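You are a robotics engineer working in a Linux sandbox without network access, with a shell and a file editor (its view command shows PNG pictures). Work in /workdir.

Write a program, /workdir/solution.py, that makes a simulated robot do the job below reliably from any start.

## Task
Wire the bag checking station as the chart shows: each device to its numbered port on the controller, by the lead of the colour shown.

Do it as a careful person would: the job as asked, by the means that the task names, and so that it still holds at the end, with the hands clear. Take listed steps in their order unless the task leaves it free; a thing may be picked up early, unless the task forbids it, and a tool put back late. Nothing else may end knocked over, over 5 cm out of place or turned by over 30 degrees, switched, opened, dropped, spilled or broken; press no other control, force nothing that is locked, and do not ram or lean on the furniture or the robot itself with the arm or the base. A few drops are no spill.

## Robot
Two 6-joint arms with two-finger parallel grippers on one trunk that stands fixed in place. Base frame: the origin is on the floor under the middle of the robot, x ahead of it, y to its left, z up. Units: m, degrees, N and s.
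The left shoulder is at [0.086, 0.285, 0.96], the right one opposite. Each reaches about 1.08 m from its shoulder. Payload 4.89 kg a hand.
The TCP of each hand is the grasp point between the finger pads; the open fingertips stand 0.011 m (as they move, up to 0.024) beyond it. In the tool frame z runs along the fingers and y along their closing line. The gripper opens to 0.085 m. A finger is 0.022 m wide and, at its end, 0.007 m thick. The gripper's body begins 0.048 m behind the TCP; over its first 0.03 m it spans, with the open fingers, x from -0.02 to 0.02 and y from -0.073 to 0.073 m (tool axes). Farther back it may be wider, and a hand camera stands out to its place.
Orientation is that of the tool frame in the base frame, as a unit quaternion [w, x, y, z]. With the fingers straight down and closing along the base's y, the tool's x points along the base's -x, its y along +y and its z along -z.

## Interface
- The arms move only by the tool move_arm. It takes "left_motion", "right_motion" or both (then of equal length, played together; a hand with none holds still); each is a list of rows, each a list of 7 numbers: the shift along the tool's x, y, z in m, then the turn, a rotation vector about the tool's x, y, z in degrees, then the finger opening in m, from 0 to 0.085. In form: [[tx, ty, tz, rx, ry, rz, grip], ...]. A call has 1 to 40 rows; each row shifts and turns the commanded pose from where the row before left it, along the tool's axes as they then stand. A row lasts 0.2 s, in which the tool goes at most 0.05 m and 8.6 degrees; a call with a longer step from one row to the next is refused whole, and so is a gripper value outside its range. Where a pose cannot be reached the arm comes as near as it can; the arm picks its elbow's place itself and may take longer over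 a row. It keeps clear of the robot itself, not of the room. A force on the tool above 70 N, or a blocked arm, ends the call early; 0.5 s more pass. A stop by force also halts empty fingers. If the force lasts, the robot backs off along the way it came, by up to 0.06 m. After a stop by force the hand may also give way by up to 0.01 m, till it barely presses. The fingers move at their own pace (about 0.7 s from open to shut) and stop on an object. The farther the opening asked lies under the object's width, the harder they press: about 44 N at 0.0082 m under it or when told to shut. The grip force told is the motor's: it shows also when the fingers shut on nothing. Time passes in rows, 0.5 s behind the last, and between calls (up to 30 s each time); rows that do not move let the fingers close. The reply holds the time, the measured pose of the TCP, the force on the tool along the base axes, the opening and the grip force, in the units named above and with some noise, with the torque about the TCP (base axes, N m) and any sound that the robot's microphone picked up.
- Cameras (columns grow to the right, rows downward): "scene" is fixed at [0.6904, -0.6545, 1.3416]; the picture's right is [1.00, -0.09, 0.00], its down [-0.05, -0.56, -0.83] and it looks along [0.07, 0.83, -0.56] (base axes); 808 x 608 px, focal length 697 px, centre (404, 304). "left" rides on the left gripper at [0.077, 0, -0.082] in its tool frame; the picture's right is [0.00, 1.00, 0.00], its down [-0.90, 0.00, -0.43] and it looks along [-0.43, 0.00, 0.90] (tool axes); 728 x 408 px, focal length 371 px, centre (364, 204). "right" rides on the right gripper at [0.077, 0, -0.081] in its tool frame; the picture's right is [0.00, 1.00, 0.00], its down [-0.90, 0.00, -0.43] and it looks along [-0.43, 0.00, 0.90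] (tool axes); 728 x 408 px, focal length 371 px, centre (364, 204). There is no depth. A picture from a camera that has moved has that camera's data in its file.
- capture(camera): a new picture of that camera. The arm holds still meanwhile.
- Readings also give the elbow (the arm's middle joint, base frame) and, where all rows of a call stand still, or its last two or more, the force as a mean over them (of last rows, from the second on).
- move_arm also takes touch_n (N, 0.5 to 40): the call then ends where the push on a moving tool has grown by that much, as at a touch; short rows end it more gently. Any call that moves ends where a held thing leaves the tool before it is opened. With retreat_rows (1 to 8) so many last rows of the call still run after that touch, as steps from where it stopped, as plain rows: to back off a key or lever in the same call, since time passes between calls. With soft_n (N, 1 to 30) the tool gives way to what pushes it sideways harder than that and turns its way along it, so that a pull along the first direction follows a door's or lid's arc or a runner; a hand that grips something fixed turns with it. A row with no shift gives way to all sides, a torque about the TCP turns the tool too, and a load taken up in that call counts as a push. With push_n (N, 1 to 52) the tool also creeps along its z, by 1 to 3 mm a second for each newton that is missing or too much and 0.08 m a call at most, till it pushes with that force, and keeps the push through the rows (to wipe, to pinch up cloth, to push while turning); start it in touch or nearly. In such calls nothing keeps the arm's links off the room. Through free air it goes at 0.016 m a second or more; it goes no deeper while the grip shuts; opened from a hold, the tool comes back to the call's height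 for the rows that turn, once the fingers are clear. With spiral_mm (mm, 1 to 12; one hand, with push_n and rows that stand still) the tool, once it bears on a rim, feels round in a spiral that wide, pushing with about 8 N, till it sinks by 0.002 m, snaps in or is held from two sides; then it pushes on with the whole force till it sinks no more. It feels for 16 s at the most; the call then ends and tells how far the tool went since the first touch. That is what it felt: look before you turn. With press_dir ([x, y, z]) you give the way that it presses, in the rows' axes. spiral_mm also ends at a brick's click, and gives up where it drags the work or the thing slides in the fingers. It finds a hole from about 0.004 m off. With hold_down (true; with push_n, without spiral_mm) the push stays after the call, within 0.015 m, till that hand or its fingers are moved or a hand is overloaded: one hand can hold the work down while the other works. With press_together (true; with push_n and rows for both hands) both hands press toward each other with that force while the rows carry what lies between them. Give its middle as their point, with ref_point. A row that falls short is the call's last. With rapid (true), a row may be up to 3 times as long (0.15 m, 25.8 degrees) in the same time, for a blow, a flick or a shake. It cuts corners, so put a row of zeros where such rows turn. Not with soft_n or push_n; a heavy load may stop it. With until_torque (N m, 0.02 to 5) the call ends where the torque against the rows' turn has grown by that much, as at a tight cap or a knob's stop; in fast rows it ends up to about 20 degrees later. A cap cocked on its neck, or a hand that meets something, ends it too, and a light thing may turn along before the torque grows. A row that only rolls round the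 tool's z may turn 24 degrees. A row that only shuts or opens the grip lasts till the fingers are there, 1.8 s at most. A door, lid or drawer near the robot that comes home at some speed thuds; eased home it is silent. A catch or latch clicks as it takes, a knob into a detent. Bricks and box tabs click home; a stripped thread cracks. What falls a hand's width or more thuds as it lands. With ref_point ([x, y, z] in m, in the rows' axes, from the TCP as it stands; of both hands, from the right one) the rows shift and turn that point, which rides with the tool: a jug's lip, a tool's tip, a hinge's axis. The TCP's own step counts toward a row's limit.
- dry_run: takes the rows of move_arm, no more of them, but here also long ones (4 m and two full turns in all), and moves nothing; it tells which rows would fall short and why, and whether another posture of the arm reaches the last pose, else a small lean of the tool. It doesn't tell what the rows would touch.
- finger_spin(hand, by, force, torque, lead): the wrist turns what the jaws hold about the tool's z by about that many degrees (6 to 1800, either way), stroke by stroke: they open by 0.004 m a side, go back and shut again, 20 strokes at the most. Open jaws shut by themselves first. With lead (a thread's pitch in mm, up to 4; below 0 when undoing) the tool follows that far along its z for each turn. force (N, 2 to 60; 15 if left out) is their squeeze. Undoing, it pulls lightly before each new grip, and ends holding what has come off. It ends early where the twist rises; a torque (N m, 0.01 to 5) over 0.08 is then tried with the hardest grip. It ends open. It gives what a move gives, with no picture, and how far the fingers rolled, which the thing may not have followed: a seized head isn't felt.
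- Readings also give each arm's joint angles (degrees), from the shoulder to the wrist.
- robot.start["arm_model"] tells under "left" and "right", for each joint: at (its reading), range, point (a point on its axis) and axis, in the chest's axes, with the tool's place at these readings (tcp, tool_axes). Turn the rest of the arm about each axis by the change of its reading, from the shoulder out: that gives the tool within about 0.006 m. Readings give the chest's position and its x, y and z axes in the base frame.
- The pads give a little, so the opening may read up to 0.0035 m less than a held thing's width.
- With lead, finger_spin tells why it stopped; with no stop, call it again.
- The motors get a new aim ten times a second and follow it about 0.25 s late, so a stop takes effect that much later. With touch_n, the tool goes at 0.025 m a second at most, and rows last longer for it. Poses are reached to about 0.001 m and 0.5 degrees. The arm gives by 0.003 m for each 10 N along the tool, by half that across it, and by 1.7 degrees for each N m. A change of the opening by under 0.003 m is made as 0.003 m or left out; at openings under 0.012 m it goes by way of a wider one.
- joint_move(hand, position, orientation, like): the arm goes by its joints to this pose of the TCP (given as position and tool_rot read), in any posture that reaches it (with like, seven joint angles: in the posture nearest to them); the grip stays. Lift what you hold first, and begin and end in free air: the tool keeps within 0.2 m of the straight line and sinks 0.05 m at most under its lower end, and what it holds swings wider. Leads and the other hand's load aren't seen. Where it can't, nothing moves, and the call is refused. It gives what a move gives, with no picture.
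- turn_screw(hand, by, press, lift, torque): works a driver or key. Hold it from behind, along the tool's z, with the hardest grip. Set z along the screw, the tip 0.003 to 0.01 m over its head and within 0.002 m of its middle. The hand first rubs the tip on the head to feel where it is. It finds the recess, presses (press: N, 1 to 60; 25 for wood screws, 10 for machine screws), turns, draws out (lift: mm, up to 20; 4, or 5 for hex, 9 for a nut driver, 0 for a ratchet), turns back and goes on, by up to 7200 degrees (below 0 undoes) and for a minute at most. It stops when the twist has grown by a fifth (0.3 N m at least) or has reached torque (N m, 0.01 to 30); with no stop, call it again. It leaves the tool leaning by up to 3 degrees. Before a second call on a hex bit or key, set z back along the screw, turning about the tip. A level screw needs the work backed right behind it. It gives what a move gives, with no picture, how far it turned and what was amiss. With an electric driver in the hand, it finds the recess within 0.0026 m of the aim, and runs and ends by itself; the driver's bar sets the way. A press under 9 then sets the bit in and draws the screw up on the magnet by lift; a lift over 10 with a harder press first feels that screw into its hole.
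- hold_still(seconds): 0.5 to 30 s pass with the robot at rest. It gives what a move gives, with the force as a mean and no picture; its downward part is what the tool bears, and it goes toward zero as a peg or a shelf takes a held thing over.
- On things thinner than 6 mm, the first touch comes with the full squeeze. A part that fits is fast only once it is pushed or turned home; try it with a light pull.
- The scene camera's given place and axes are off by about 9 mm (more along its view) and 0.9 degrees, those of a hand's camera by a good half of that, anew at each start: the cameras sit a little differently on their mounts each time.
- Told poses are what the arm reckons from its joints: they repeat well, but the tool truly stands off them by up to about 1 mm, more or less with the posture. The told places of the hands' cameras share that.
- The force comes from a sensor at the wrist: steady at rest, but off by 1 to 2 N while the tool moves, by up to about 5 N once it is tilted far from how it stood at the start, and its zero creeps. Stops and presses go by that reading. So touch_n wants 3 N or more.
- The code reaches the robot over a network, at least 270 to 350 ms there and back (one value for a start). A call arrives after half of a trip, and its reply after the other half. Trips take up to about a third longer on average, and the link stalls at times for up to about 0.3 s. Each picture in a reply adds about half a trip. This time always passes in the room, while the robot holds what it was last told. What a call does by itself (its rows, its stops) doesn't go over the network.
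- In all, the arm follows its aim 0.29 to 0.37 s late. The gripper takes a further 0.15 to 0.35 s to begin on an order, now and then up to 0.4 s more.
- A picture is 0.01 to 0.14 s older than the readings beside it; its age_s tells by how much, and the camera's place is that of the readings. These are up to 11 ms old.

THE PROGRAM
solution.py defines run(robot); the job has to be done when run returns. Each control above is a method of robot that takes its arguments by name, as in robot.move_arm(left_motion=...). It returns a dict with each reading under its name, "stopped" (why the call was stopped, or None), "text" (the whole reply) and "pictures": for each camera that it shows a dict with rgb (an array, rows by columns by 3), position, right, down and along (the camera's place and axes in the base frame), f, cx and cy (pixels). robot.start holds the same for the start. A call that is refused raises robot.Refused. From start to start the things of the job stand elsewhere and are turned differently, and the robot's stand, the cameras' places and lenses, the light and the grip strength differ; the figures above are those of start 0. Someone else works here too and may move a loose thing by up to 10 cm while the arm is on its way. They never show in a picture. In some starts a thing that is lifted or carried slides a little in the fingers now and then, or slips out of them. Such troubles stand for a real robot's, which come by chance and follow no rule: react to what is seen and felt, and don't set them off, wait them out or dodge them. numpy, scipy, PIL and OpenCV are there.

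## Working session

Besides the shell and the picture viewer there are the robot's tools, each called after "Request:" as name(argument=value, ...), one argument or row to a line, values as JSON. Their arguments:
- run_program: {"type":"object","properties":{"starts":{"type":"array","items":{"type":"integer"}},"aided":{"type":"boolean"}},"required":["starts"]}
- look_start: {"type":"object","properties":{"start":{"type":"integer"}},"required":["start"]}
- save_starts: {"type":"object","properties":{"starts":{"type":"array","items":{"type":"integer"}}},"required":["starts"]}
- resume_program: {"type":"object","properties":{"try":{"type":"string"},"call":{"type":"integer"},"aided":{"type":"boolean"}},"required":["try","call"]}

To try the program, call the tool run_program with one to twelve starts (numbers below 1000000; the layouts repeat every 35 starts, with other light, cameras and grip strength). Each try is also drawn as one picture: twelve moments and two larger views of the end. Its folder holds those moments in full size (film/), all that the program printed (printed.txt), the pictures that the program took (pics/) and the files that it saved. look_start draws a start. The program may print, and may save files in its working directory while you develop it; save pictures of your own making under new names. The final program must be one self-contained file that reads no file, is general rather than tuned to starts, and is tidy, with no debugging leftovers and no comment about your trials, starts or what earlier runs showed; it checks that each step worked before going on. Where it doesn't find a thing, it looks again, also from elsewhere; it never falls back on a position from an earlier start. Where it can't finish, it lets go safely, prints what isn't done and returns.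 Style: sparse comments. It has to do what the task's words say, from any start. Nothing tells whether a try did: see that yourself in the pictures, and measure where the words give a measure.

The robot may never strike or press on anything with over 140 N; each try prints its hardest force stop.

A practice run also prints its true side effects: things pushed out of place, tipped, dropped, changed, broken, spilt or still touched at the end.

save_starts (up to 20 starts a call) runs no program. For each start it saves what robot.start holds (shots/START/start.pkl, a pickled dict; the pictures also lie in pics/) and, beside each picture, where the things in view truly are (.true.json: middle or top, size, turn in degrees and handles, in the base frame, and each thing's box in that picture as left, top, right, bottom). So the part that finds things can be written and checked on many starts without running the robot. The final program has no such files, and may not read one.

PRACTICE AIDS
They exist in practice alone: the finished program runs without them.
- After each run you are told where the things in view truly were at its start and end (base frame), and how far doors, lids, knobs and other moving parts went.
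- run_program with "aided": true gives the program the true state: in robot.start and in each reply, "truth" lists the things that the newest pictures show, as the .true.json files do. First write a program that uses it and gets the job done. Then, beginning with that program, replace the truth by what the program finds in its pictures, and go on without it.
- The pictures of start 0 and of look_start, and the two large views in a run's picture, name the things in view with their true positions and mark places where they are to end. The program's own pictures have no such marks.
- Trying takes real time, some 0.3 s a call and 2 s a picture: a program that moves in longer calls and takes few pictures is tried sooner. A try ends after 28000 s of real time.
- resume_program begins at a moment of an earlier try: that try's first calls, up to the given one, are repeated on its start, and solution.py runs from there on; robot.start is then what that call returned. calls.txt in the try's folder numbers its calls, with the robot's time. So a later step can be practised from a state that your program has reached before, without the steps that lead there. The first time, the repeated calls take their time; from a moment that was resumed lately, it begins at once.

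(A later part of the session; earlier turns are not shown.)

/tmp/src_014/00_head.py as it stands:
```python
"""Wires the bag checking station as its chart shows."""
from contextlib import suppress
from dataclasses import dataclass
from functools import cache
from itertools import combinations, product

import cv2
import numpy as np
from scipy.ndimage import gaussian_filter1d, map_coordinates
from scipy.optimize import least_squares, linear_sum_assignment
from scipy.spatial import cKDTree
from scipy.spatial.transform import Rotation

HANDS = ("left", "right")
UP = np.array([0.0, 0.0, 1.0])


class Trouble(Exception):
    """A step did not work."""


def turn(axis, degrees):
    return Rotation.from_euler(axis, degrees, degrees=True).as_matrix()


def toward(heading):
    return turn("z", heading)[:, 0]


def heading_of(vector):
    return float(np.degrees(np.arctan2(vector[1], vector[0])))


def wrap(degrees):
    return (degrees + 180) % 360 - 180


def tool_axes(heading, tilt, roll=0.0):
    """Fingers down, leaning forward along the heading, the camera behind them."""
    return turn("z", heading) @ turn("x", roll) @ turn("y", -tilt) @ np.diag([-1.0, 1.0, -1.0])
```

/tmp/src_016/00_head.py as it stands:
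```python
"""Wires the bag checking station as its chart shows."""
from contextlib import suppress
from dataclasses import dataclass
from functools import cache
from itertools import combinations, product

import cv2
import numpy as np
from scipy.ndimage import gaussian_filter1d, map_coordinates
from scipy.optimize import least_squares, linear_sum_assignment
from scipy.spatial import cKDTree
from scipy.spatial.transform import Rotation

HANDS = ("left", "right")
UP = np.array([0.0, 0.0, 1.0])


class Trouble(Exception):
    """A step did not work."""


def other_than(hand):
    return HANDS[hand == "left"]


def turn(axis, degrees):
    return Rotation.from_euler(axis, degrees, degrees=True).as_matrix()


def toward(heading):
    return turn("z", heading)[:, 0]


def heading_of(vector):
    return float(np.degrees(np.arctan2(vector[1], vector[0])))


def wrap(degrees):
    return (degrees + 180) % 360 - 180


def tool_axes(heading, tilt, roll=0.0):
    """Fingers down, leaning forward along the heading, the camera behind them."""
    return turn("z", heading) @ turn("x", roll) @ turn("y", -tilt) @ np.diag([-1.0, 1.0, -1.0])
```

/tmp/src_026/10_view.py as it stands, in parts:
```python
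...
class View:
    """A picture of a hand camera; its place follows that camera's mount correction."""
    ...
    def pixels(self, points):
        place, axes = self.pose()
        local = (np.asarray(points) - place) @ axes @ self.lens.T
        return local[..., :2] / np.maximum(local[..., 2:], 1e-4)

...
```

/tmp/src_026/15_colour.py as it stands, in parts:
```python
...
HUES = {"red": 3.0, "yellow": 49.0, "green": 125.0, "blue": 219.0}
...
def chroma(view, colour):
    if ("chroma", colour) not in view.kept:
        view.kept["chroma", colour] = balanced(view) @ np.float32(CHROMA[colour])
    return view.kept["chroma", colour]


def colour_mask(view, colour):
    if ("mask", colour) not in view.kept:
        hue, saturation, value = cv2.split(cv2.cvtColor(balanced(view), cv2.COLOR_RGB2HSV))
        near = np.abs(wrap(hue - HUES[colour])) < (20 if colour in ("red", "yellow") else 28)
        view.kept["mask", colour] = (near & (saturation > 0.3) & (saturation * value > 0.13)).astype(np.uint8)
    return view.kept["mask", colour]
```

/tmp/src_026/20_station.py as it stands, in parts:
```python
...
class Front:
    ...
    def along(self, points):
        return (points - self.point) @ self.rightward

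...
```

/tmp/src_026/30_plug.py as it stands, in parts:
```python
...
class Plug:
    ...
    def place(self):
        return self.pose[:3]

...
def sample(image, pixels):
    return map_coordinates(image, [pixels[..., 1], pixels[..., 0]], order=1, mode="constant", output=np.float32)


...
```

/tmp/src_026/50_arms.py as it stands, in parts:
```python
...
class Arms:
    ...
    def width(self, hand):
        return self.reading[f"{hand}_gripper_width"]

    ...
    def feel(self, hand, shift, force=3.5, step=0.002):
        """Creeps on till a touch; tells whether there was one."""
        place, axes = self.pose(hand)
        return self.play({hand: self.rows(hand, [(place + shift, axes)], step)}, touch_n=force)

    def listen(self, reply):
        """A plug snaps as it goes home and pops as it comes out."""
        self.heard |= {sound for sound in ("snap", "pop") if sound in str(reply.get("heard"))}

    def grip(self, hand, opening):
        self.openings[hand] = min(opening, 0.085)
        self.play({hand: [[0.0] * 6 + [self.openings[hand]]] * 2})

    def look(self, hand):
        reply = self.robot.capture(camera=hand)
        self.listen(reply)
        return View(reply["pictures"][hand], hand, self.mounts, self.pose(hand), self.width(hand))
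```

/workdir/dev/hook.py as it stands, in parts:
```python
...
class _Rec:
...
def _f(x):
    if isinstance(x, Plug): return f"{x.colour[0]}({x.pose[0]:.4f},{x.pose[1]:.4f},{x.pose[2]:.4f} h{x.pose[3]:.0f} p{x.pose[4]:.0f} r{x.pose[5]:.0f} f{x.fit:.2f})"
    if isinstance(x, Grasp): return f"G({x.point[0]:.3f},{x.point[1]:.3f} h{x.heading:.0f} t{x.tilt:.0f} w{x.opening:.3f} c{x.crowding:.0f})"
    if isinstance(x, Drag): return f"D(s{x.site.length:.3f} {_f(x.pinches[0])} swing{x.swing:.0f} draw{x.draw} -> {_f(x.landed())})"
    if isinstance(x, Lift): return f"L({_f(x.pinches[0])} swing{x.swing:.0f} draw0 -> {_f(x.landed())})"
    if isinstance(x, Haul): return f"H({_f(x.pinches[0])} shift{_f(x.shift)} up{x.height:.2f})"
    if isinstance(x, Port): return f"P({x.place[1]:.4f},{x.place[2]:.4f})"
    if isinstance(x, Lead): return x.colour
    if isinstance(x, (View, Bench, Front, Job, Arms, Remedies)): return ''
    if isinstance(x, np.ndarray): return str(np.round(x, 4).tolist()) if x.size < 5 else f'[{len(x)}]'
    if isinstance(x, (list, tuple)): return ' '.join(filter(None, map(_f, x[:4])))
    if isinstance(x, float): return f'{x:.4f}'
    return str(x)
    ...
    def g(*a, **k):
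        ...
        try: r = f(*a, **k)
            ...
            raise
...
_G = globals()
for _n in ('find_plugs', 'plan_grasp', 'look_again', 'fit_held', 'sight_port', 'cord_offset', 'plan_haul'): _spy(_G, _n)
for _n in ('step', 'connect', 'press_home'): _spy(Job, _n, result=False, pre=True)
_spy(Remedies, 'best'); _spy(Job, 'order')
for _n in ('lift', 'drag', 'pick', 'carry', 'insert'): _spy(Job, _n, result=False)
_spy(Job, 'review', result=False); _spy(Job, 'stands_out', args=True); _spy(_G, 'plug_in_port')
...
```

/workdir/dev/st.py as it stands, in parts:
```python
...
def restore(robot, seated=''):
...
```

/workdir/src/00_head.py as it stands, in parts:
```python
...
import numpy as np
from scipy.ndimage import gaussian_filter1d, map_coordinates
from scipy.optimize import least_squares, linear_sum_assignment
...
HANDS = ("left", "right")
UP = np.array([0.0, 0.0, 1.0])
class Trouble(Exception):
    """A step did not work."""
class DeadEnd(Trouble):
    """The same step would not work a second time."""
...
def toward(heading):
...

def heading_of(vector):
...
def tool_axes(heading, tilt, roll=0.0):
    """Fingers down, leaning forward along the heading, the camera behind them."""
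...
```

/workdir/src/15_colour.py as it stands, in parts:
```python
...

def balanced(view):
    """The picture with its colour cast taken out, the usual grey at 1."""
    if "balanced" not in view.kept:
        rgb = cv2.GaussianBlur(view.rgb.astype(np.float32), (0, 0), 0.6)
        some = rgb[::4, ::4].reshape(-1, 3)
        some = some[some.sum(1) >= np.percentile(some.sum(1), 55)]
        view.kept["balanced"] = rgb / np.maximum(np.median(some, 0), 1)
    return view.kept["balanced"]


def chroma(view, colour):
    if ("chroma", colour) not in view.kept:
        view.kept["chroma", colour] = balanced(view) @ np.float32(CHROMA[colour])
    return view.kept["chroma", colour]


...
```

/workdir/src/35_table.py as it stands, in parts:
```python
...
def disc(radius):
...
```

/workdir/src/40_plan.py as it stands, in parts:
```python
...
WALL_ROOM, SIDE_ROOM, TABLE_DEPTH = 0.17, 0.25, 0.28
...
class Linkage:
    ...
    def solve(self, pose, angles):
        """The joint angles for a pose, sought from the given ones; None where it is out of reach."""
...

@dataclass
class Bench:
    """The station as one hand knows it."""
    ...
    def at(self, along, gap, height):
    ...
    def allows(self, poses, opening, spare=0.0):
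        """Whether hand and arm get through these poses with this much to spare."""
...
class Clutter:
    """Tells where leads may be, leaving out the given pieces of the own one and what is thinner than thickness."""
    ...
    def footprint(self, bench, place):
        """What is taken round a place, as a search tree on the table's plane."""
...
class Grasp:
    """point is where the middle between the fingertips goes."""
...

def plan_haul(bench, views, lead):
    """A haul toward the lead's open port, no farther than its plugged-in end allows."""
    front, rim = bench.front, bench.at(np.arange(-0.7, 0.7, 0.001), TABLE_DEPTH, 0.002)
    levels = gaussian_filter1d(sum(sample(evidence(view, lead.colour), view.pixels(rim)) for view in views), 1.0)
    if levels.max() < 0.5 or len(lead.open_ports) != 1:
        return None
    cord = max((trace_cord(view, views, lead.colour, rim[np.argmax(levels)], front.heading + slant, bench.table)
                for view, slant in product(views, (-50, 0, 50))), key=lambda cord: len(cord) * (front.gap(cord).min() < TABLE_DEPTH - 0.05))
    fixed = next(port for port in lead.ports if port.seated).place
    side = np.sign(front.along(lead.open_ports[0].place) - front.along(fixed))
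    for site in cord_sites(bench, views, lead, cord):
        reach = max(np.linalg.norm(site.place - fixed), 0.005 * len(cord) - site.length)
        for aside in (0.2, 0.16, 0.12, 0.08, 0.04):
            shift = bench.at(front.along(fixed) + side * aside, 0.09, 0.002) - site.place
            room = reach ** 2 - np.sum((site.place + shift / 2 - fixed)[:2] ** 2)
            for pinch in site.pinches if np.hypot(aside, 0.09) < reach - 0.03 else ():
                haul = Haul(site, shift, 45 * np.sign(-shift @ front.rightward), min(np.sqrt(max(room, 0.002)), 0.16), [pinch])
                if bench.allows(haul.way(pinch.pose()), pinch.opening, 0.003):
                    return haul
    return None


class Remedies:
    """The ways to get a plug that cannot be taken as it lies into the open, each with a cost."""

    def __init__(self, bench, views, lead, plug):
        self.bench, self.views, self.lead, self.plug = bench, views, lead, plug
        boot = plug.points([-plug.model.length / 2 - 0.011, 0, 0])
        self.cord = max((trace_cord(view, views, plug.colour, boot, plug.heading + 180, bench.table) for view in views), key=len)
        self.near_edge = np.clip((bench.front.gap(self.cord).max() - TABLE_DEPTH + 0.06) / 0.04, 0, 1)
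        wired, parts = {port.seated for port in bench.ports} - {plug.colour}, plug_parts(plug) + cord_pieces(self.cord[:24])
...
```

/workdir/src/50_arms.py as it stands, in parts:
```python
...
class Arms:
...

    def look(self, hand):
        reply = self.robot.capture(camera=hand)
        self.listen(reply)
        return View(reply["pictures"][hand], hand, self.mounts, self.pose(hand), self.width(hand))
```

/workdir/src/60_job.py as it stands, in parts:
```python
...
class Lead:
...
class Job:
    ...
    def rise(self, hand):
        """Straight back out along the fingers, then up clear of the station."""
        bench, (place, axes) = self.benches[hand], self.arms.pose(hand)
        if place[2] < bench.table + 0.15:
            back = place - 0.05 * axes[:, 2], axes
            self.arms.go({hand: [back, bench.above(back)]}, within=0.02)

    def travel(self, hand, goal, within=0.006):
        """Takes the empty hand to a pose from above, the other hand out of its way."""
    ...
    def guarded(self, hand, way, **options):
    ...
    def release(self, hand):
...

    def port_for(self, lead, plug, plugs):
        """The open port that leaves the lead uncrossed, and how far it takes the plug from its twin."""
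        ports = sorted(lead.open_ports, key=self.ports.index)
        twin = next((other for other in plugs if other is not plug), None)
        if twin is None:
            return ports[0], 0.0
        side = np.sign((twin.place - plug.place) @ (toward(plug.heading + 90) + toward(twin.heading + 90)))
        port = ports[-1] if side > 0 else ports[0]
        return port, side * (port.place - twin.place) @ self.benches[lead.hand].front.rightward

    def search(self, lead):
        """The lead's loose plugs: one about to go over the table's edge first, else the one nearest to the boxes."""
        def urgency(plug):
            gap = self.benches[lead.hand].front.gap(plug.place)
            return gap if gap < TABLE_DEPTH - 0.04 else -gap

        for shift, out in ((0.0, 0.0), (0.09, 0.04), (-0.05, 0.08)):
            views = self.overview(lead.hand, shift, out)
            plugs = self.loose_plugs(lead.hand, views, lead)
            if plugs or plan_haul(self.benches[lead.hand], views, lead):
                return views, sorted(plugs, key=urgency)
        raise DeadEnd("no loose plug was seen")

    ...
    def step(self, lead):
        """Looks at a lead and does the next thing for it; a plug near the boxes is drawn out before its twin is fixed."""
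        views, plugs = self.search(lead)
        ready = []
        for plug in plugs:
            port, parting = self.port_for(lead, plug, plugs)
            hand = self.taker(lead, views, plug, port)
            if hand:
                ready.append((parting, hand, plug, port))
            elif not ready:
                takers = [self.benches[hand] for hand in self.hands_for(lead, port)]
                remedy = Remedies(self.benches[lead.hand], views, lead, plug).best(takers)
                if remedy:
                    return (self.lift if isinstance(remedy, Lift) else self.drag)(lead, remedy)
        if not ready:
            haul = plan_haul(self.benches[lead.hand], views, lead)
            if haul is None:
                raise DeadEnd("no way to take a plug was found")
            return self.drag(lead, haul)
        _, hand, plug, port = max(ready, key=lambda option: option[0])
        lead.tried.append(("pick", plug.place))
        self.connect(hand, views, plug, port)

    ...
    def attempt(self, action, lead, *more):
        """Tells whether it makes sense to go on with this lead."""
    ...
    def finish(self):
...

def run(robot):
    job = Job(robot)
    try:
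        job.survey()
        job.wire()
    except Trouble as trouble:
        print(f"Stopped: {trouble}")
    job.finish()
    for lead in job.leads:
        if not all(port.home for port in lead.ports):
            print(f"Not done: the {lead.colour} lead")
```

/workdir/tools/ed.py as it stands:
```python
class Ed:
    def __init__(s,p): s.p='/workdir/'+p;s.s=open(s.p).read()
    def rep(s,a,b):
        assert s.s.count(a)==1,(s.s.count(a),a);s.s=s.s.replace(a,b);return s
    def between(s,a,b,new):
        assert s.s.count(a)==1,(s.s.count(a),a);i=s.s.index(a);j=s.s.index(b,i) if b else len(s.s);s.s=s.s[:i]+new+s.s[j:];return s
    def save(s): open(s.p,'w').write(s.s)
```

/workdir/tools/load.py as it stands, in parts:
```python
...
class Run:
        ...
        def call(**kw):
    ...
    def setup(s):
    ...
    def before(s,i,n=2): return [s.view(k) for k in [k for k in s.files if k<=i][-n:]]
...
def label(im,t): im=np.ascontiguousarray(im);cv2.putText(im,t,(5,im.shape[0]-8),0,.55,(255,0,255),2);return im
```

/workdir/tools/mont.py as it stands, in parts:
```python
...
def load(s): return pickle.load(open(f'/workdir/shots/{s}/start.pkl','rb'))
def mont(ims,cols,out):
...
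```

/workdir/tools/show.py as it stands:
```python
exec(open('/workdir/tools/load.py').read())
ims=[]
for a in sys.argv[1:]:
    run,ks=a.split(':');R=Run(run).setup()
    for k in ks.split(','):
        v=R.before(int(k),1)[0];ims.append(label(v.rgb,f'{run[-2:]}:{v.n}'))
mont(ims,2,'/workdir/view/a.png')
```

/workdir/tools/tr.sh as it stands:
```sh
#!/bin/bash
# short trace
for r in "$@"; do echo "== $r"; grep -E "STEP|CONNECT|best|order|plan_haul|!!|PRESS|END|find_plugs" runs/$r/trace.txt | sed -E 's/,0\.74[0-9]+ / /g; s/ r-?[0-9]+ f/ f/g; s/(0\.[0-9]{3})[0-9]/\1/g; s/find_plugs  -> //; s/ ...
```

View /workdir/view/a.png

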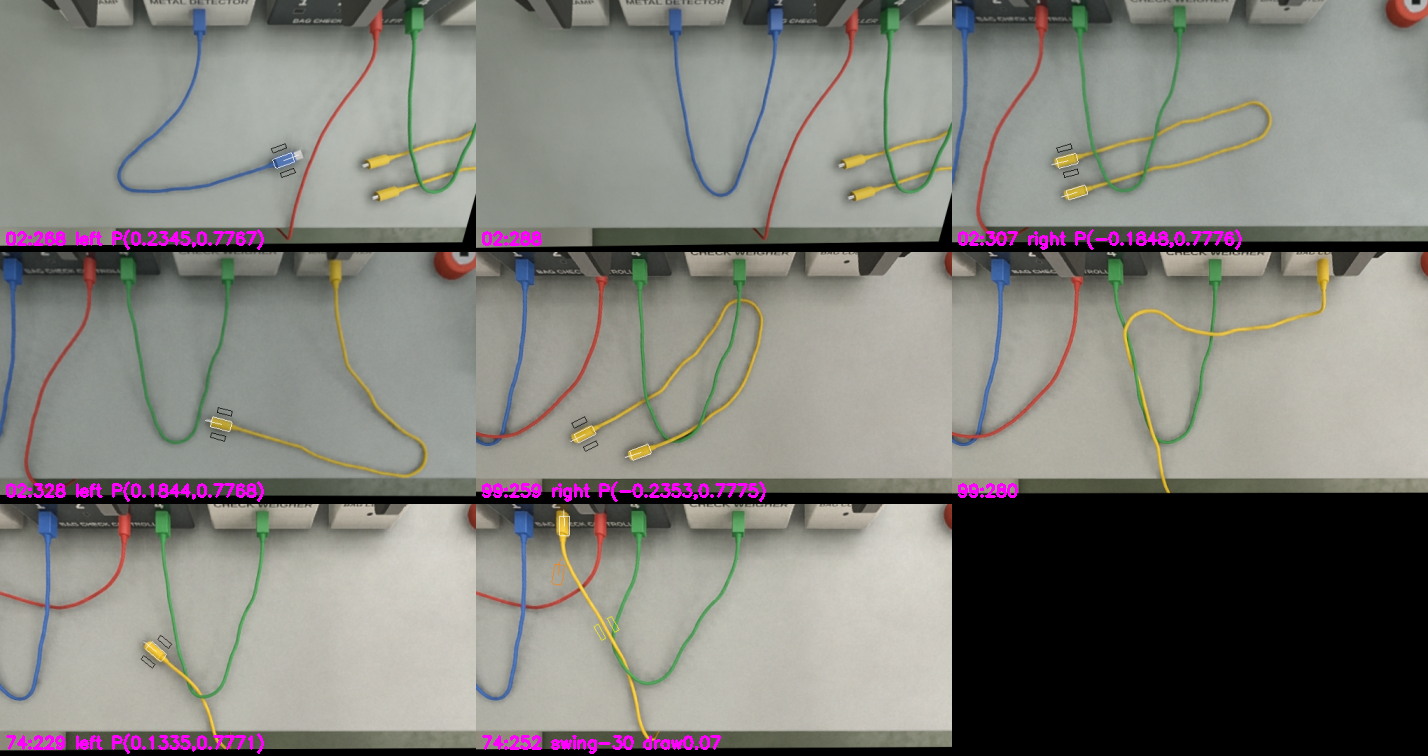

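```bash
cd /workdir && cp -r src /tmp/src_030 && grep -n "def at\b\|def at(" -A4 src/20_station.py && python - <<'E'
exec(open('tools/ed.py').read())
e=Ed('src/00_head.py')
e.rep("import gaussian_filter1d, map_coordinates","import gaussian_filter1d, label, map_coordinates").save()
e=Ed('src/40_plan.py')
e.between('@dataclass\nclass Haul:','class Remedies:','''def overhang(bench, views, colour):
    """Where a cord runs over the table's edge, if one does."""
    rim = bench.at(np.arange(*(bench.front.along(bench.ports[k].place) + beyond for k, beyond in ((0, -0.1), (-1, 0.15))), 0.001),
                   TABLE_DEPTH + 0.012, 0.002)
    levels = gaussian_filter1d(sum(sample(colour_mask(view, colour), view.pixels(rim)) for view in views), 3.0)
    return rim[np.argmax(levels)] if levels.max() > 0.3 else None


def hanging_pinch(views, colour, rim):
    """A pinch square to the hanging cord, close behind its plug."""
    grid = rim + np.moveaxis(np.mgrid[-0.14:0.02:0.002, -0.14:0.14:0.002, -0.38:0.04:0.003], 0, -1)
    shown = np.all([sample(cv2.dilate(colour_mask(view, colour), disc(1)), view.pixels(grid)) > 0.5 for view in views], 0)
    if shown.sum() < 30:
        raise Trouble("nothing was seen to hang from the table")
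    pieces = label(maximum_filter(shown, 5))[0] * shown
    cord = grid[pieces == np.argmax(np.bincount(pieces[shown]))]
    reach = np.linalg.norm(cord - rim, axis=1)
    stretch = cord[np.abs(reach - max(reach.max() - 0.045, min(reach.max(), 0.025))) < 0.018]
    way = np.linalg.svd(stretch - stretch.mean(0), full_matrices=False)[2][0]
    way *= np.sign(way @ (rim - stretch.mean(0)))
    heading, tilt = np.clip(heading_of(way + [0.5, 0, 0]), -40, 40), np.clip(np.degrees(np.arctan2(way[2], way[0])), 0, 70)
    return Grasp(stretch.mean(0) + 0.011 * tool_axes(heading, tilt)[:, 2], heading, tilt, 0.05)


def haul_way(bench, views, lead, pinch):
    """Takes a hanging plug up and lays it in the open, pointing toward its port."""
    front, start = bench.front, pinch.pose()[0]
    goal, other = (front.along(port.place) for port in sorted(lead.ports, key=lambda port: bool(port.seated)))
    heading, way = front.heading + 100 * np.sign(goal - other), []
    clutter = Clutter(views, bench.at((goal + other) / 2, 0.15, 0.0), colours=set(HUES) - {lead.colour})
    taken = clutter.footprint(bench, bench.at((goal + other) / 2, 0.15, 0.0))
    spots = [bench.at(goal + part * (other - goal), gap, 0.015) for part in np.arange(0.1, 0.65, 0.05) for gap in (0.12, 0.15, 0.09, 0.18)]
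    for spot in sorted(spots, key=lambda spot: -min(0.03, taken.query((spot - np.outer((0, 0.02, 0.04), toward(heading)))[:, :2])[0].min())):
        way = [(bench.at(front.along(start), TABLE_DEPTH + 0.07, start[2] - bench.table), pinch.pose()[1]),
               (bench.at(front.along(start), TABLE_DEPTH + 0.07, 0.13), tool_axes(pinch.heading, pinch.tilt / 2)),
               Grasp(spot + 0.08 * UP, heading, 0, 0).pose(), Grasp(spot, heading, 0, 0).pose()]
        if bench.allows(way, 0.02, 0.003):
            return way
    raise DeadEnd("there is no room to lay the hanging plug")


''').save()
Ed('src/00_head.py').rep("label, map_coordinates","label, map_coordinates, maximum_filter").save()
e=Ed('src/60_job.py')
e.rep('''    def port_for(self''','''    def haul(self, lead, views, rim):
        """Brings a plug that hangs over the table's edge back onto it."""
        hand, bench, looks = lead.hand, self.benches[lead.hand], []
        for aside, out, height, tilt in ((-0.08, 0.15, 0.12, 20), (0.08, 0.15, 0.12, 20), (0.0, 0.17, 0.02, 35)):
            pose = bench.at(bench.front.along(rim) + aside, TABLE_DEPTH + out, height), tool_axes(bench.front.heading, tilt)
            self.guarded(hand, [pose], within=0.02) if looks else self.travel(hand, pose, within=0.02)
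            looks.append(self.arms.look(hand, like=views[0]))
        pinch = hanging_pinch(looks, lead.colour, rim)
        way = haul_way(bench, views, lead, pinch)
        self.arms.openings[hand] = pinch.opening
        self.guarded(hand, [pinch.pose(0.05)])
        self.arms.feel(hand, pinch.pose()[0] - self.arms.pose(hand)[0], force=5, step=0.005)
        self.arms.grip(hand, 0.0)
        if not 0.0008 < self.arms.width(hand) < 0.018:
            raise Trouble("the fingers did not get the hanging cord")
        self.guarded(hand, way, within=0.02, touch_n=9)
        self.release(hand)

    def port_for(self''')
e.rep("if plugs or plan_haul(self.benches[lead.hand], views, lead):","if plugs or overhang(self.benches[lead.hand], views, lead.colour) is not None:")
e.between("        if not ready:\n            haul","        _, hand, plug, port = max(ready",'''        if not plugs:
            return self.haul(lead, views, overhang(self.benches[lead.hand], views, lead.colour))
        if not ready:
            raise DeadEnd("no way to take a plug was found")
''')
e.rep('''        """Straight back out along the fingers, then up clear of the station."""
        bench, (place, axes) = self.benches[hand], self.arms.pose(hand)
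        if place[2] < bench.table + 0.15:
            back = place - 0.05 * axes[:, 2], axes
''','''        """Straight back out along the fingers, then up clear of the station."""
        bench, (place, axes) = self.benches[hand], self.arms.pose(hand)
        if place[2] < bench.table + 0.15:
            back = place - 0.05 * axes[:, 2], axes
''')
e.save()
e=Ed('src/50_arms.py')
e.between("    def look(self, hand):",None,'''    def look(self, hand, like=None):
        """like is a view whose colour cast holds for this one too."""
        reply = self.robot.capture(camera=hand)
        self.listen(reply)
        view = View(reply["pictures"][hand], hand, self.mounts, self.pose(hand), self.width(hand))
        if like:
            view.kept["usual grey"] = usual_grey(like)
        return view
''').save()
e=Ed('src/15_colour.py')
e.between("def balanced(view):","def chroma(",'''def usual_grey(view):
    if "usual grey" not in view.kept:
        some = cv2.GaussianBlur(view.rgb.astype(np.float32), (0, 0), 0.6)[::4, ::4].reshape(-1, 3)
        view.kept["usual grey"] = np.maximum(np.median(some[some.sum(1) >= np.percentile(some.sum(1), 55)], 0), 1)
    return view.kept["usual grey"]


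def balanced(view):
    """The picture with its colour cast taken out, the usual grey at 1."""
    if "balanced" not in view.kept:
        view.kept["balanced"] = cv2.GaussianBlur(view.rgb.astype(np.float32), (0, 0), 0.6) / usual_grey(view)
    return view.kept["balanced"]


''').save()
e=Ed('dev/hook.py')
e.between("    if isinstance(x, Haul)","    if isinstance(x, Port)","").rep("'plan_haul'","'overhang', 'hanging_pinch'").rep("('lift', 'drag',","('haul', 'lift', 'drag',").save()
open('dev/e13.py','w').write('''
def run(robot):
    job = restore(robot, SEATED); lead = job.leads[LEAD]
    pickle.dump((job.arms.mounts, {h: (b.front.point, b.front.heading, b.table) for h, b in job.benches.items()}, [(p.place, p.shape, p.on_controller) for p in job.ports]), open('state.pkl', 'wb'))
    for _ in range(4):
        if not lead.open_ports or not job.attempt(job.step, lead): break
    job.finish()
''')
open('tools/res.sh','w').write('''#!/bin/bash
# res.sh RUN seated lead
cd /workdir; python tools/mkst.py $1; echo "SEATED='$2'; LEAD=$3" >> dev/st.py; tools/build.sh dev/st.py dev/e13.py dev/hook.py
''')
E
chmod +x tools/res.sh; sed -i 's/plan_haul/overhang|hanging/' tools/tr.sh; grep -n "label" src/*.py | head -20; tools/res.sh 026_start102 12456 2; grep -n "^28[0-3]" runs/026_start102/trace.txt
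```

```text
24:    def at(self, along, z):
25-        return self.point * [1, 1, 0] + np.multiply.outer(along, self.rightward) + np.multiply.outer(z, UP)
26-
27-
28-class Strip:
src/00_head.py:9:from scipy.ndimage import gaussian_filter1d, label, map_coordinates, maximum_filter
src/25_chart.py:34:def device_label(views, front, port):
src/25_chart.py:42:    count, labels, boxes, _ = cv2.connectedComponentsWithStats(colour_mask(view, colour))
src/25_chart.py:46:            cells = np.argwhere(labels == k)[:, ::-1]
src/40_plan.py:324:    pieces = label(maximum_filter(shown, 5))[0] * shown
src/60_job.py:86:        labels = [[shape for hand in HANDS for shape in device_label(self.views[hand], self.benches[hand].front, port)]
src/60_job.py:93:                match = np.array([[likeness(words, label) * (socket.shape == device.shape) for device, label in zip(devices, labels)]
1870 solution.py
183:280   play 36 [0.8589 0.2344 0.7985] [-9.8, 0.0, 0.5] snap 
184:281   grip left 0.0280 -> None (0.028, 0.0)
185:282 STEP red
```

```bash
cd /workdir && sed -i 's/^from scipy.ndimage import .*/from scipy import ndimage/' src/00_head.py && sed -i -E 's/\b(gaussian_filter1d|map_coordinates|maximum_filter)\(/ndimage.\1(/g; s/= label\(ndimage/= ndimage.label(ndimage/' src/[1-6]*.py && tools/res.sh 026_start102 12456 2
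```

```text
1870 solution.py
```

Request:
resume_program(
  try="026_start102",
  call=282,
)

```text
start 102: the program ran to its end; ended at 596 s after 16 calls; force stops 0; side effects: none; picture: runs/031_start102/film.png
truly, at the start (base frame, m): blue lead middle [0.755, 0.34, 0.743]; blue plug middle [0.719, 0.208, 0.747], turned 175.0 degrees; blue plug middle [0.767, 0.203, 0.747], turned 175.0 degrees; yellow lead middle [0.714, -0.049, 0.743]; yellow plug middle [0.644, 0.101, 0.747], turned 17.0 degrees; yellow plug middle [0.69, 0.115, 0.747], turned 17.0 degrees; red lead middle [0.91, 0.344, 0.813]; red plug middle [0.816, 0.266, 0.748], turned 146.0 degrees; red plug middle [0.857, 0.237, 0.747], turned 145.0 degrees; green lead middle [0.849, -0.104, 0.743]; green plug middle [0.805, 0.022, 0.747], turned 16.0 degrees; green plug middle [0.851, 0.035, 0.747], turned 16.0 degrees
truly, at the end (base frame, m): blue lead middle [0.741, 0.302, 0.758]; blue plug middle [0.872, 0.235, 0.778], turned -90.0 degrees; blue plug middle [0.872, 0.365, 0.777], turned -90.0 degrees; yellow lead middle [0.714, -0.049, 0.743]; yellow plug middle [0.645, 0.101, 0.747], turned 17.0 degrees; yellow plug middle [0.69, 0.115, 0.747], turned 17.0 degrees; red lead middle [0.653, 0.211, 0.684]; red plug middle [0.589, 0.217, 0.442], turned 171.0 degrees; red plug middle [0.871, 0.135, 0.778], turned -90.0 degrees; green lead middle [0.742, 0.028, 0.761]; green plug middle [0.872, 0.085, 0.778], turned -90.0 degrees; green plug middle [0.872, -0.045, 0.778], turned -90.0 degrees; cracked wheel middle [0.771, -0.59, 0.824], turned -90.0 degrees
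red lead: there is no room to lay the hanging plug
```

```bash
cd /workdir && cat runs/031_start102/trace.txt; python tools/show.py 031_start102:6,8,10,12
```

```text
  0 STEP red
  7   find_plugs  ->  
  7   overhang  -> [0.5919, 0.2336, 0.7419] 
  7   overhang  -> [0.5919, 0.2336, 0.7419] 
 13   hanging_pinch  -> G(0.600,0.223 h40 t70 w0.050 c0) 
 13   !! haul there is no room to lay the hanging plug
 16 END t 595.7 cpu 1.4
```

View /workdir/view/a.png

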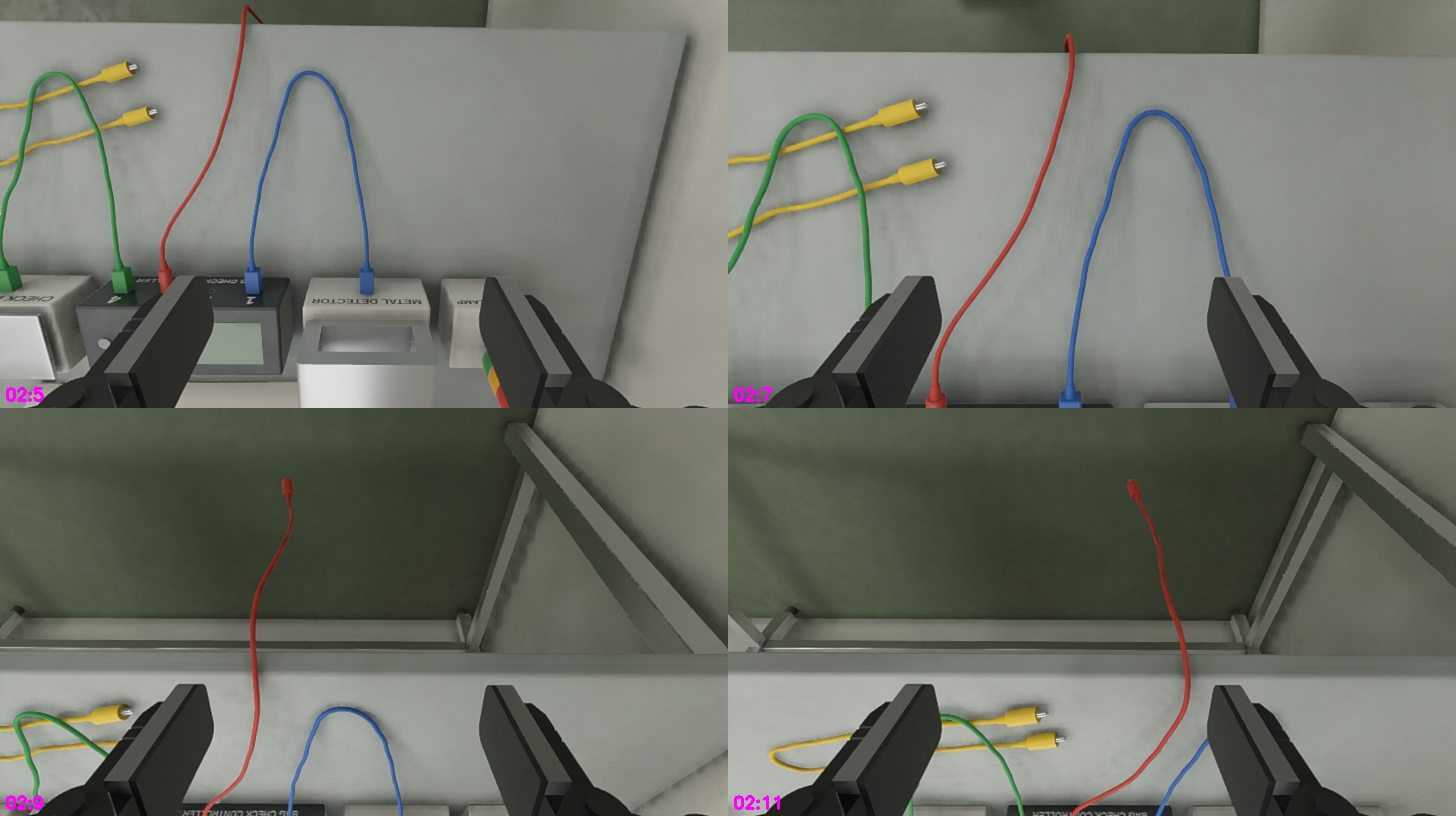

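```bash
cd /workdir && cat > tools/t_haul.py <<'E'
# t_haul.py run:call(after the three looks):colour:seated
exec(open('/workdir/tools/load.py').read())
PORTS={'red':(4,0),'blue':(2,1),'yellow':(3,7),'green':(5,6)}
run,n,col,seated=sys.argv[1].split(':');R=Run(run);R.start=pickle.load(open('/workdir/runs/026_start102/log.pkl','rb'))[0][2];R.setup();vs=R.before(int(n),6);looks=vs[3:];vs=[vs[1],vs[0],vs[2]];h=vs[0].hand;b=R.benches[h]
for v in looks: v.kept['usual grey']=usual_grey(vs[0])
for c,ks in PORTS.items():
    for k in ks:
        if str(k) in seated: R.ports[k].seated=c
lead=Lead(col,1,[R.ports[k] for k in PORTS[col]],h);rim=overhang(b,vs,col);t0=time.time();g=hanging_pinch(looks,col,rim);print(rim,g,time.time()-t0)
ims=[]
for v in looks:
    im=v.rgb.copy();im[colour_mask(v,col)>0]=(255,0,255);cv2.circle(im,tuple(v.pixels(g.point-.011*g.pose()[1][:,2]).astype(int)),6,(0,255,255));ims.append(im)
mont(ims,2,'/workdir/view/a.png')
if len(sys.argv)>2:
  for hand in HANDS:
    a=R.benches[hand].arm
    for y in (-.25,-.05,.15,.35,.55):
      print(hand,y,[[int(a.solve(Grasp(np.array([.59,y,z]),0,t,.05).pose(),a.home) is not None) for t in (30,45,60,70)] for z in (.65,.55,.45)])
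print(haul_way(b,vs,lead,g))
E
python tools/t_haul.py 031_start102:13:red:12456 1 2>&1 | tail -22
```

```text
[0.5919 0.2336 0.7419] Grasp(point=array([0.5997, 0.2225, 0.4273]), heading=np.float64(40.0), tilt=np.float64(70.0), opening=0.05, crowding=0.0) 0.34098005294799805
left -0.25 [[1, 1, 1, 1], [1, 1, 1, 1], [1, 1, 0, 0]]
left -0.05 [[1, 1, 1, 1], [1, 1, 1, 1], [1, 1, 1, 0]]
left 0.15 [[1, 1, 1, 1], [1, 1, 1, 1], [1, 1, 1, 0]]
left 0.35 [[1, 1, 0, 0], [1, 1, 0, 0], [1, 1, 0, 0]]
left 0.55 [[1, 1, 1, 0], [1, 1, 1, 0], [1, 1, 1, 0]]
right -0.25 [[1, 1, 1, 0], [1, 1, 1, 0], [1, 1, 1, 0]]
right -0.05 [[1, 1, 1, 1], [1, 1, 1, 1], [1, 1, 1, 0]]
right 0.15 [[1, 1, 1, 1], [1, 1, 1, 1], [1, 1, 1, 0]]
right 0.35 [[1, 1, 1, 1], [1, 1, 0, 0], [0, 0, 0, 0]]
right 0.55 [[0, 0, 0, 0], [0, 0, 0, 0], [0, 0, 0, 0]]
Traceback (most recent call last):
  File "/workdir/tools/t_haul.py", line 19, in <module>
    print(haul_way(b,vs,lead,g))
          ~~~~~~~~^^^^^^^^^^^^^
  File "/workdir/src/40_plan.py", line 348, in haul_way
    raise DeadEnd("there is no room to lay the hanging plug")
DeadEnd: there is no room to lay the hanging plug
```

View /workdir/view/a.png

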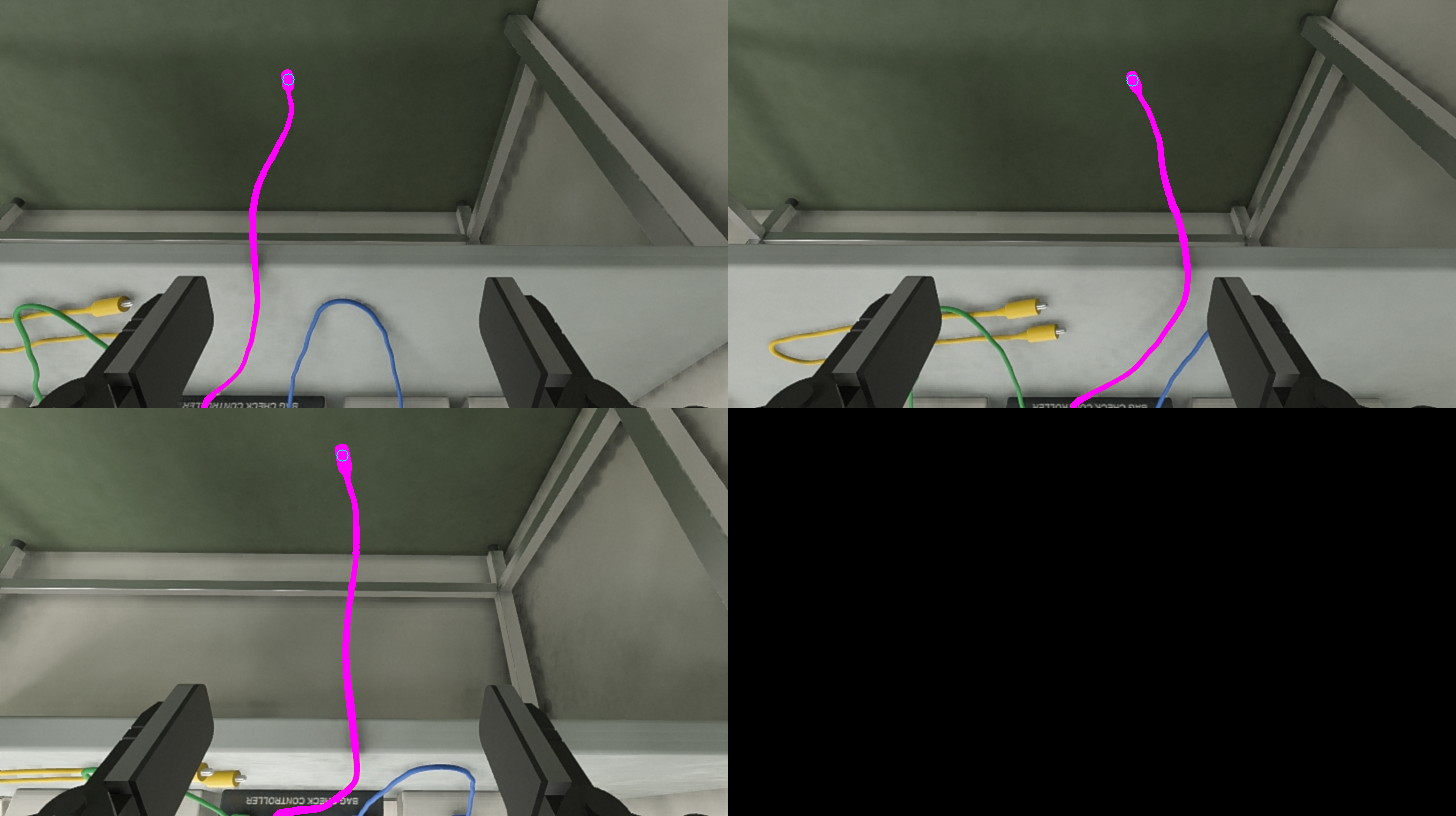

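```bash
cd /workdir && python - <<'E'
exec(open('tools/ed.py').read())
e=Ed('src/40_plan.py')
e.rep("max(reach.max() - 0.045, min(reach.max(), 0.025))","max(0.85 * reach.max() - 0.04, min(reach.max(), 0.025))")
e.between("    heading, tilt = np.clip(heading_of(way +","    return Grasp(stretch",'''    heading, tilt = heading_of(way * [1, 1 - way[2] ** 2, 0] + [0.4, 0, 0]), min(45.0, np.degrees(np.arcsin(max(way[2], 0))))
''')
e.save()
E
python tools/t_haul.py 031_start102:13:red:12456 2>&1 | tail -22;  tools/res.sh 026_start102 12456 2
```

```text
[0.5919 0.2336 0.7419] Grasp(point=array([0.5896, 0.2228, 0.4652]), heading=11.215344801781828, tilt=np.float64(21.21913282087797), opening=0.05, crowding=0.0) 0.3056962490081787
[(array([0.5339, 0.2212, 0.485 ]), array([[-0.9144, -0.1945,  0.355 ],
       [-0.1813,  0.9809,  0.0704],
       [-0.3619,  0.    , -0.9322]])), (array([0.5339, 0.2212, 0.8699]), array([[-0.9641, -0.1945,  0.1806],
       [-0.1912,  0.9809,  0.0358],
       [-0.1841,  0.    , -0.9829]])), (array([0.7637, 0.4677, 0.8592]), array([[ 0.1727,  0.985 ,  0.    ],
       [ 0.985 , -0.1727,  0.    ],
       [ 0.    ,  0.    , -1.    ]])), (array([0.7637, 0.4677, 0.7792]), array([[ 0.1727,  0.985 ,  0.    ],
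       [ 0.985 , -0.1727,  0.    ],
       [ 0.    ,  0.    , -1.    ]]))]
1870 solution.py
```

Request:
resume_program(
  try="026_start102",
  call=282,
)

```text
start 102: the program ran to its end; ended at 710 s after 58 calls; force stops 0; side effects: none; picture: runs/032_start102/film.png
truly, at the start (base frame, m): blue lead middle [0.755, 0.34, 0.743]; blue plug middle [0.719, 0.208, 0.747], turned 175.0 degrees; blue plug middle [0.767, 0.203, 0.747], turned 175.0 degrees; yellow lead middle [0.714, -0.049, 0.743]; yellow plug middle [0.644, 0.101, 0.747], turned 17.0 degrees; yellow plug middle [0.69, 0.115, 0.747], turned 17.0 degrees; red lead middle [0.91, 0.344, 0.813]; red plug middle [0.816, 0.266, 0.748], turned 146.0 degrees; red plug middle [0.857, 0.237, 0.747], turned 145.0 degrees; green lead middle [0.849, -0.104, 0.743]; green plug middle [0.805, 0.022, 0.747], turned 16.0 degrees; green plug middle [0.851, 0.035, 0.747], turned 16.0 degrees
truly, at the end (base frame, m): blue lead middle [0.741, 0.301, 0.758]; blue plug middle [0.872, 0.235, 0.778], turned -90.0 degrees; blue plug middle [0.872, 0.365, 0.778], turned -90.0 degrees; yellow lead middle [0.714, -0.049, 0.743]; yellow plug middle [0.645, 0.101, 0.747], turned 17.0 degrees; yellow plug middle [0.69, 0.115, 0.747], turned 17.0 degrees; red lead middle [0.764, 0.34, 0.773]; red plug middle [0.87, 0.505, 0.779], turned 103.0 degrees; red plug middle [0.871, 0.135, 0.778], turned -91.0 degrees; green lead middle [0.742, 0.028, 0.761]; green plug middle [0.872, 0.085, 0.778], turned -90.0 degrees; green plug middle [0.872, -0.045, 0.778], turned -90.0 degrees; cracked wheel middle [0.771, -0.59, 0.824], turned -90.0 degrees
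red lead: the fingers did not get the hanging cord
```

```bash
cd /workdir && cat runs/032_start102/trace.txt | cut -c1-150; python tools/t_steps.py 032_start102 2>&1 | tail -1
```

```text
  0 STEP red
  7   find_plugs  ->  
  7   overhang  -> [0.5919, 0.2336, 0.7419] 
  7   overhang  -> [0.5919, 0.2336, 0.7419] 
 13   hanging_pinch  -> G(0.590,0.222 h11 t25 w0.050 c0) 
 15   feel  -> False [0.5815 0.2207 0.4832] F[-0.4, -0.4, 2.1]
 16   grip left 0.0000 -> None (0.0, 28.6)
 16   !! haul the fingers did not get the hanging cord
 17   grip left 0.0120 -> None (0.012, 0.0)
 18 STEP red
 24   find_plugs  ->  
 24   overhang  -> [0.5919, 0.2296, 0.7419] 
 24   overhang  -> [0.5919, 0.2296, 0.7419] 
 30   hanging_pinch  -> G(0.595,0.219 h12 t31 w0.050 c0) 
 32   feel  -> False [0.5842 0.2166 0.4901] F[-0.3, -0.8, 2.5]
 33   grip left 0.0000 -> None (0.0028, 39.8)
 35   grip left 0.0148 -> None (0.0148, 0.0)
 36 STEP red
 42   find_plugs  -> r(0.7669,0.4933,0.7469 h64 p-5 r0 f0.87) 
 42   plan_grasp  -> G(0.766,0.492 h64 t20 w0.030 c0) 
 42 CONNECT left r(0.7669,0.4933,0.7469 h64 p-5 r0 f0.87) P(0.5049,0.7764)
 44   look_again  -> r(0.7667,0.4924,0.7466 h64 p-1 r0 f0.99) 
 44   plan_grasp  -> G(0.766,0.491 h64 t20 w0.030 c0) 
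 46   feel  -> True [0.7633 0.4831 0.7658] F[-0.6, -0.1, 2.0]
 46   come_down  -> True 
 48   grip left 0.0000 -> None (0.0136, 40.1)
 50   fit_held  -> r(0.8445,0.5035,0.7741 h-0 p0 r-0 f0.82) 
 50   sight_port  -> [0.8836, 0.5046, 0.7767] 
 52   feel  -> False [0.8514 0.5048 0.7989] F[-3.2, -1.6, 1.6]
 53   play 36 [0.853  0.5048 0.7992] [-7.8, -1.1, 0.7] None 
 54   play 36 [0.8585 0.5045 0.7994] [-9.5, -1.4, 0.4] snap 
 55   grip left 0.0256 -> None (0.0256, 0.0)
 58 END t 709.7 cpu 2.2
```

View /workdir/runs/032_start102/film.png

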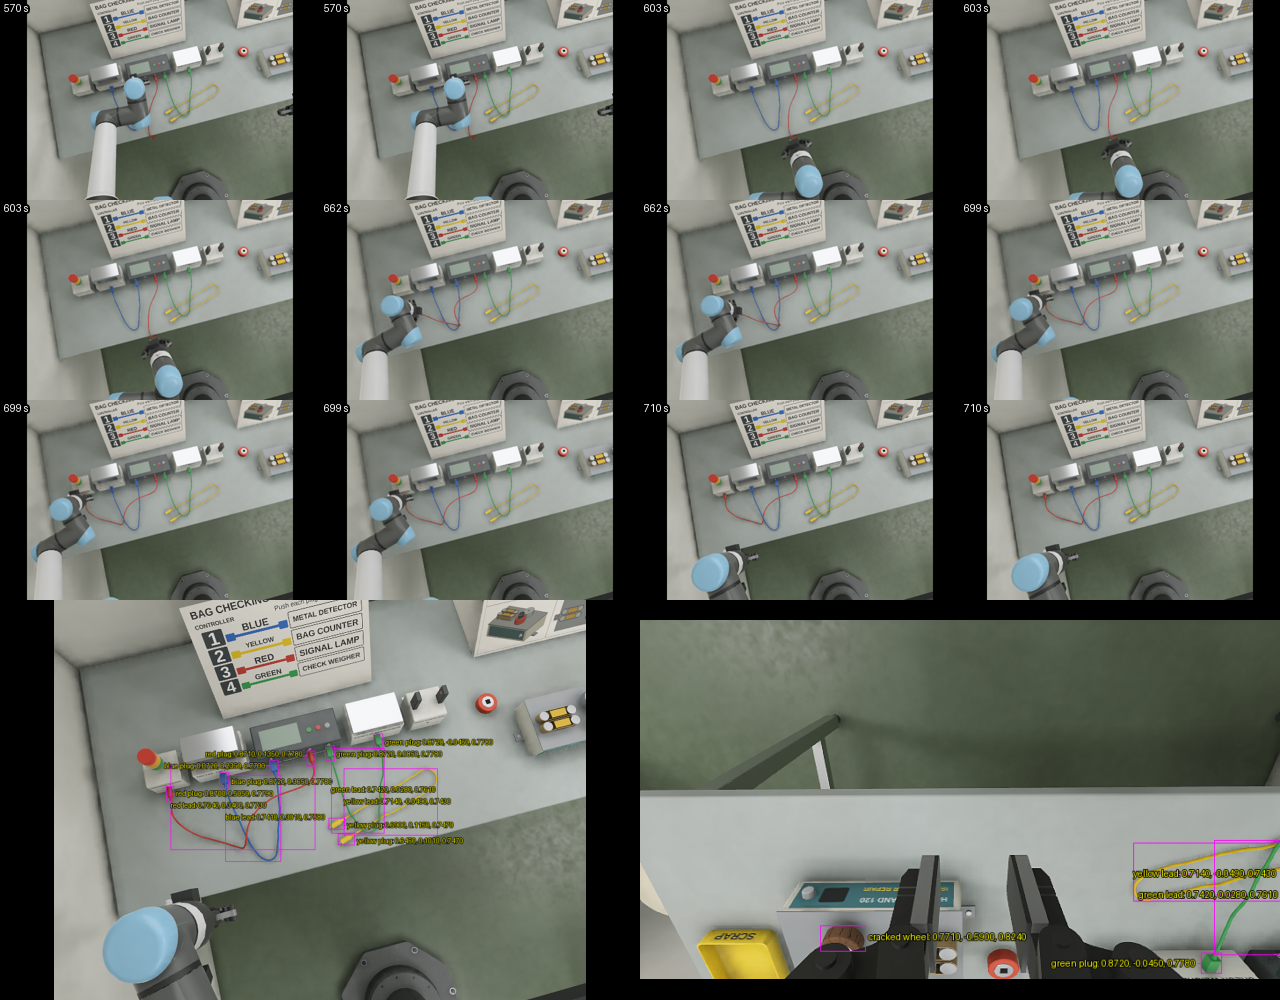

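```bash
cd /workdir && python - <<'E'
exec(open('tools/ed.py').read())
e=Ed('src/40_plan.py')
e.between("    stretch = cord[np.abs(reach -","def haul_way",'''    length = max(0.85 * reach.max() - 0.04, min(reach.max(), 0.03))
    middle, higher = (cord[np.argsort(np.abs(reach - each))[:60]].mean(0) for each in (length, length - 0.05))
    way = (higher - middle) / max(np.linalg.norm(higher - middle), 1e-6)
    heading, tilt = heading_of(way * [1, 1 - way[2] ** 2, 0] + [0.4, 0, 0]), np.clip(np.degrees(np.arcsin(way[2])), 0, 45)
    return Grasp(middle + 0.015 * tool_axes(heading, tilt)[:, 2], heading, tilt, 0.05)


''')
e.save()
e=Ed('src/60_job.py')
e.rep("back = place - 0.05 * axes[:, 2], axes","back = place - (0.05 if place[2] > bench.table else 0.12) * axes[:, 2], axes").save()
E
python tools/t_haul.py 031_start102:13:red:12456 2>&1 | head -1;  tools/res.sh 026_start99 0124567 1; grep -n "^27[3-5]" runs/026_start99/trace.txt;  grep -n "^24[3-7]" runs/026_start74/trace.txt
```

```text
[0.5919 0.2336 0.7419] Grasp(point=array([0.5972, 0.2228, 0.4682]), heading=0.8686963176326858, tilt=np.float64(45.0), opening=0.05, crowding=0.0) 0.2939941883087158
1870 solution.py
181:273   grip right 0.0261 -> None (0.0263, 0.1)
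182:274 STEP yellow
157:243   play 36 [0.8596 0.134  0.7969] [-10.8, -0.8, -1.7] snap 
158:244   grip left 0.0260 -> None (0.0264, 0.0)
159:245 STEP yellow
```

Request:
resume_program(
  try="026_start99",
  call=274,
)

```text
start 99: the program ran to its end; ended at 705 s after 41 calls; force stops 0; side effects: none; picture: runs/033_start99/film.png
truly, at the start (base frame, m): blue lead middle [0.746, 0.319, 0.743]; blue plug middle [0.67, 0.205, 0.747], turned 156.0 degrees; blue plug middle [0.714, 0.186, 0.747], turned 156.0 degrees; yellow lead middle [0.752, -0.107, 0.743]; yellow plug middle [0.675, 0.044, 0.747], turned 26.0 degrees; yellow plug middle [0.719, 0.047, 0.747], turned 13.0 degrees; red lead middle [0.84, 0.395, 0.744]; red plug middle [0.821, 0.238, 0.747], turned 171.0 degrees; red plug middle [0.868, 0.231, 0.747], turned 171.0 degrees; green lead middle [0.807, -0.147, 0.744]; green plug middle [0.792, -0.015, 0.747], turned -7.0 degrees; green plug middle [0.829, -0.01, 0.747], turned 2.0 degrees
truly, at the end (base frame, m): blue lead middle [0.742, 0.259, 0.758]; blue plug middle [0.872, 0.185, 0.778], turned -90.0 degrees; blue plug middle [0.872, 0.315, 0.778], turned -90.0 degrees; yellow lead middle [0.782, -0.026, 0.765]; yellow plug middle [0.871, 0.135, 0.778], turned 90.0 degrees; yellow plug middle [0.87, -0.235, 0.779], turned -90.0 degrees; red lead middle [0.737, 0.262, 0.758]; red plug middle [0.871, 0.085, 0.778], turned -91.0 degrees; red plug middle [0.871, 0.455, 0.778], turned -89.0 degrees; green lead middle [0.744, -0.022, 0.755]; green plug middle [0.872, 0.035, 0.778], turned -90.0 degrees; green plug middle [0.872, -0.095, 0.778], turned -90.0 degrees
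```

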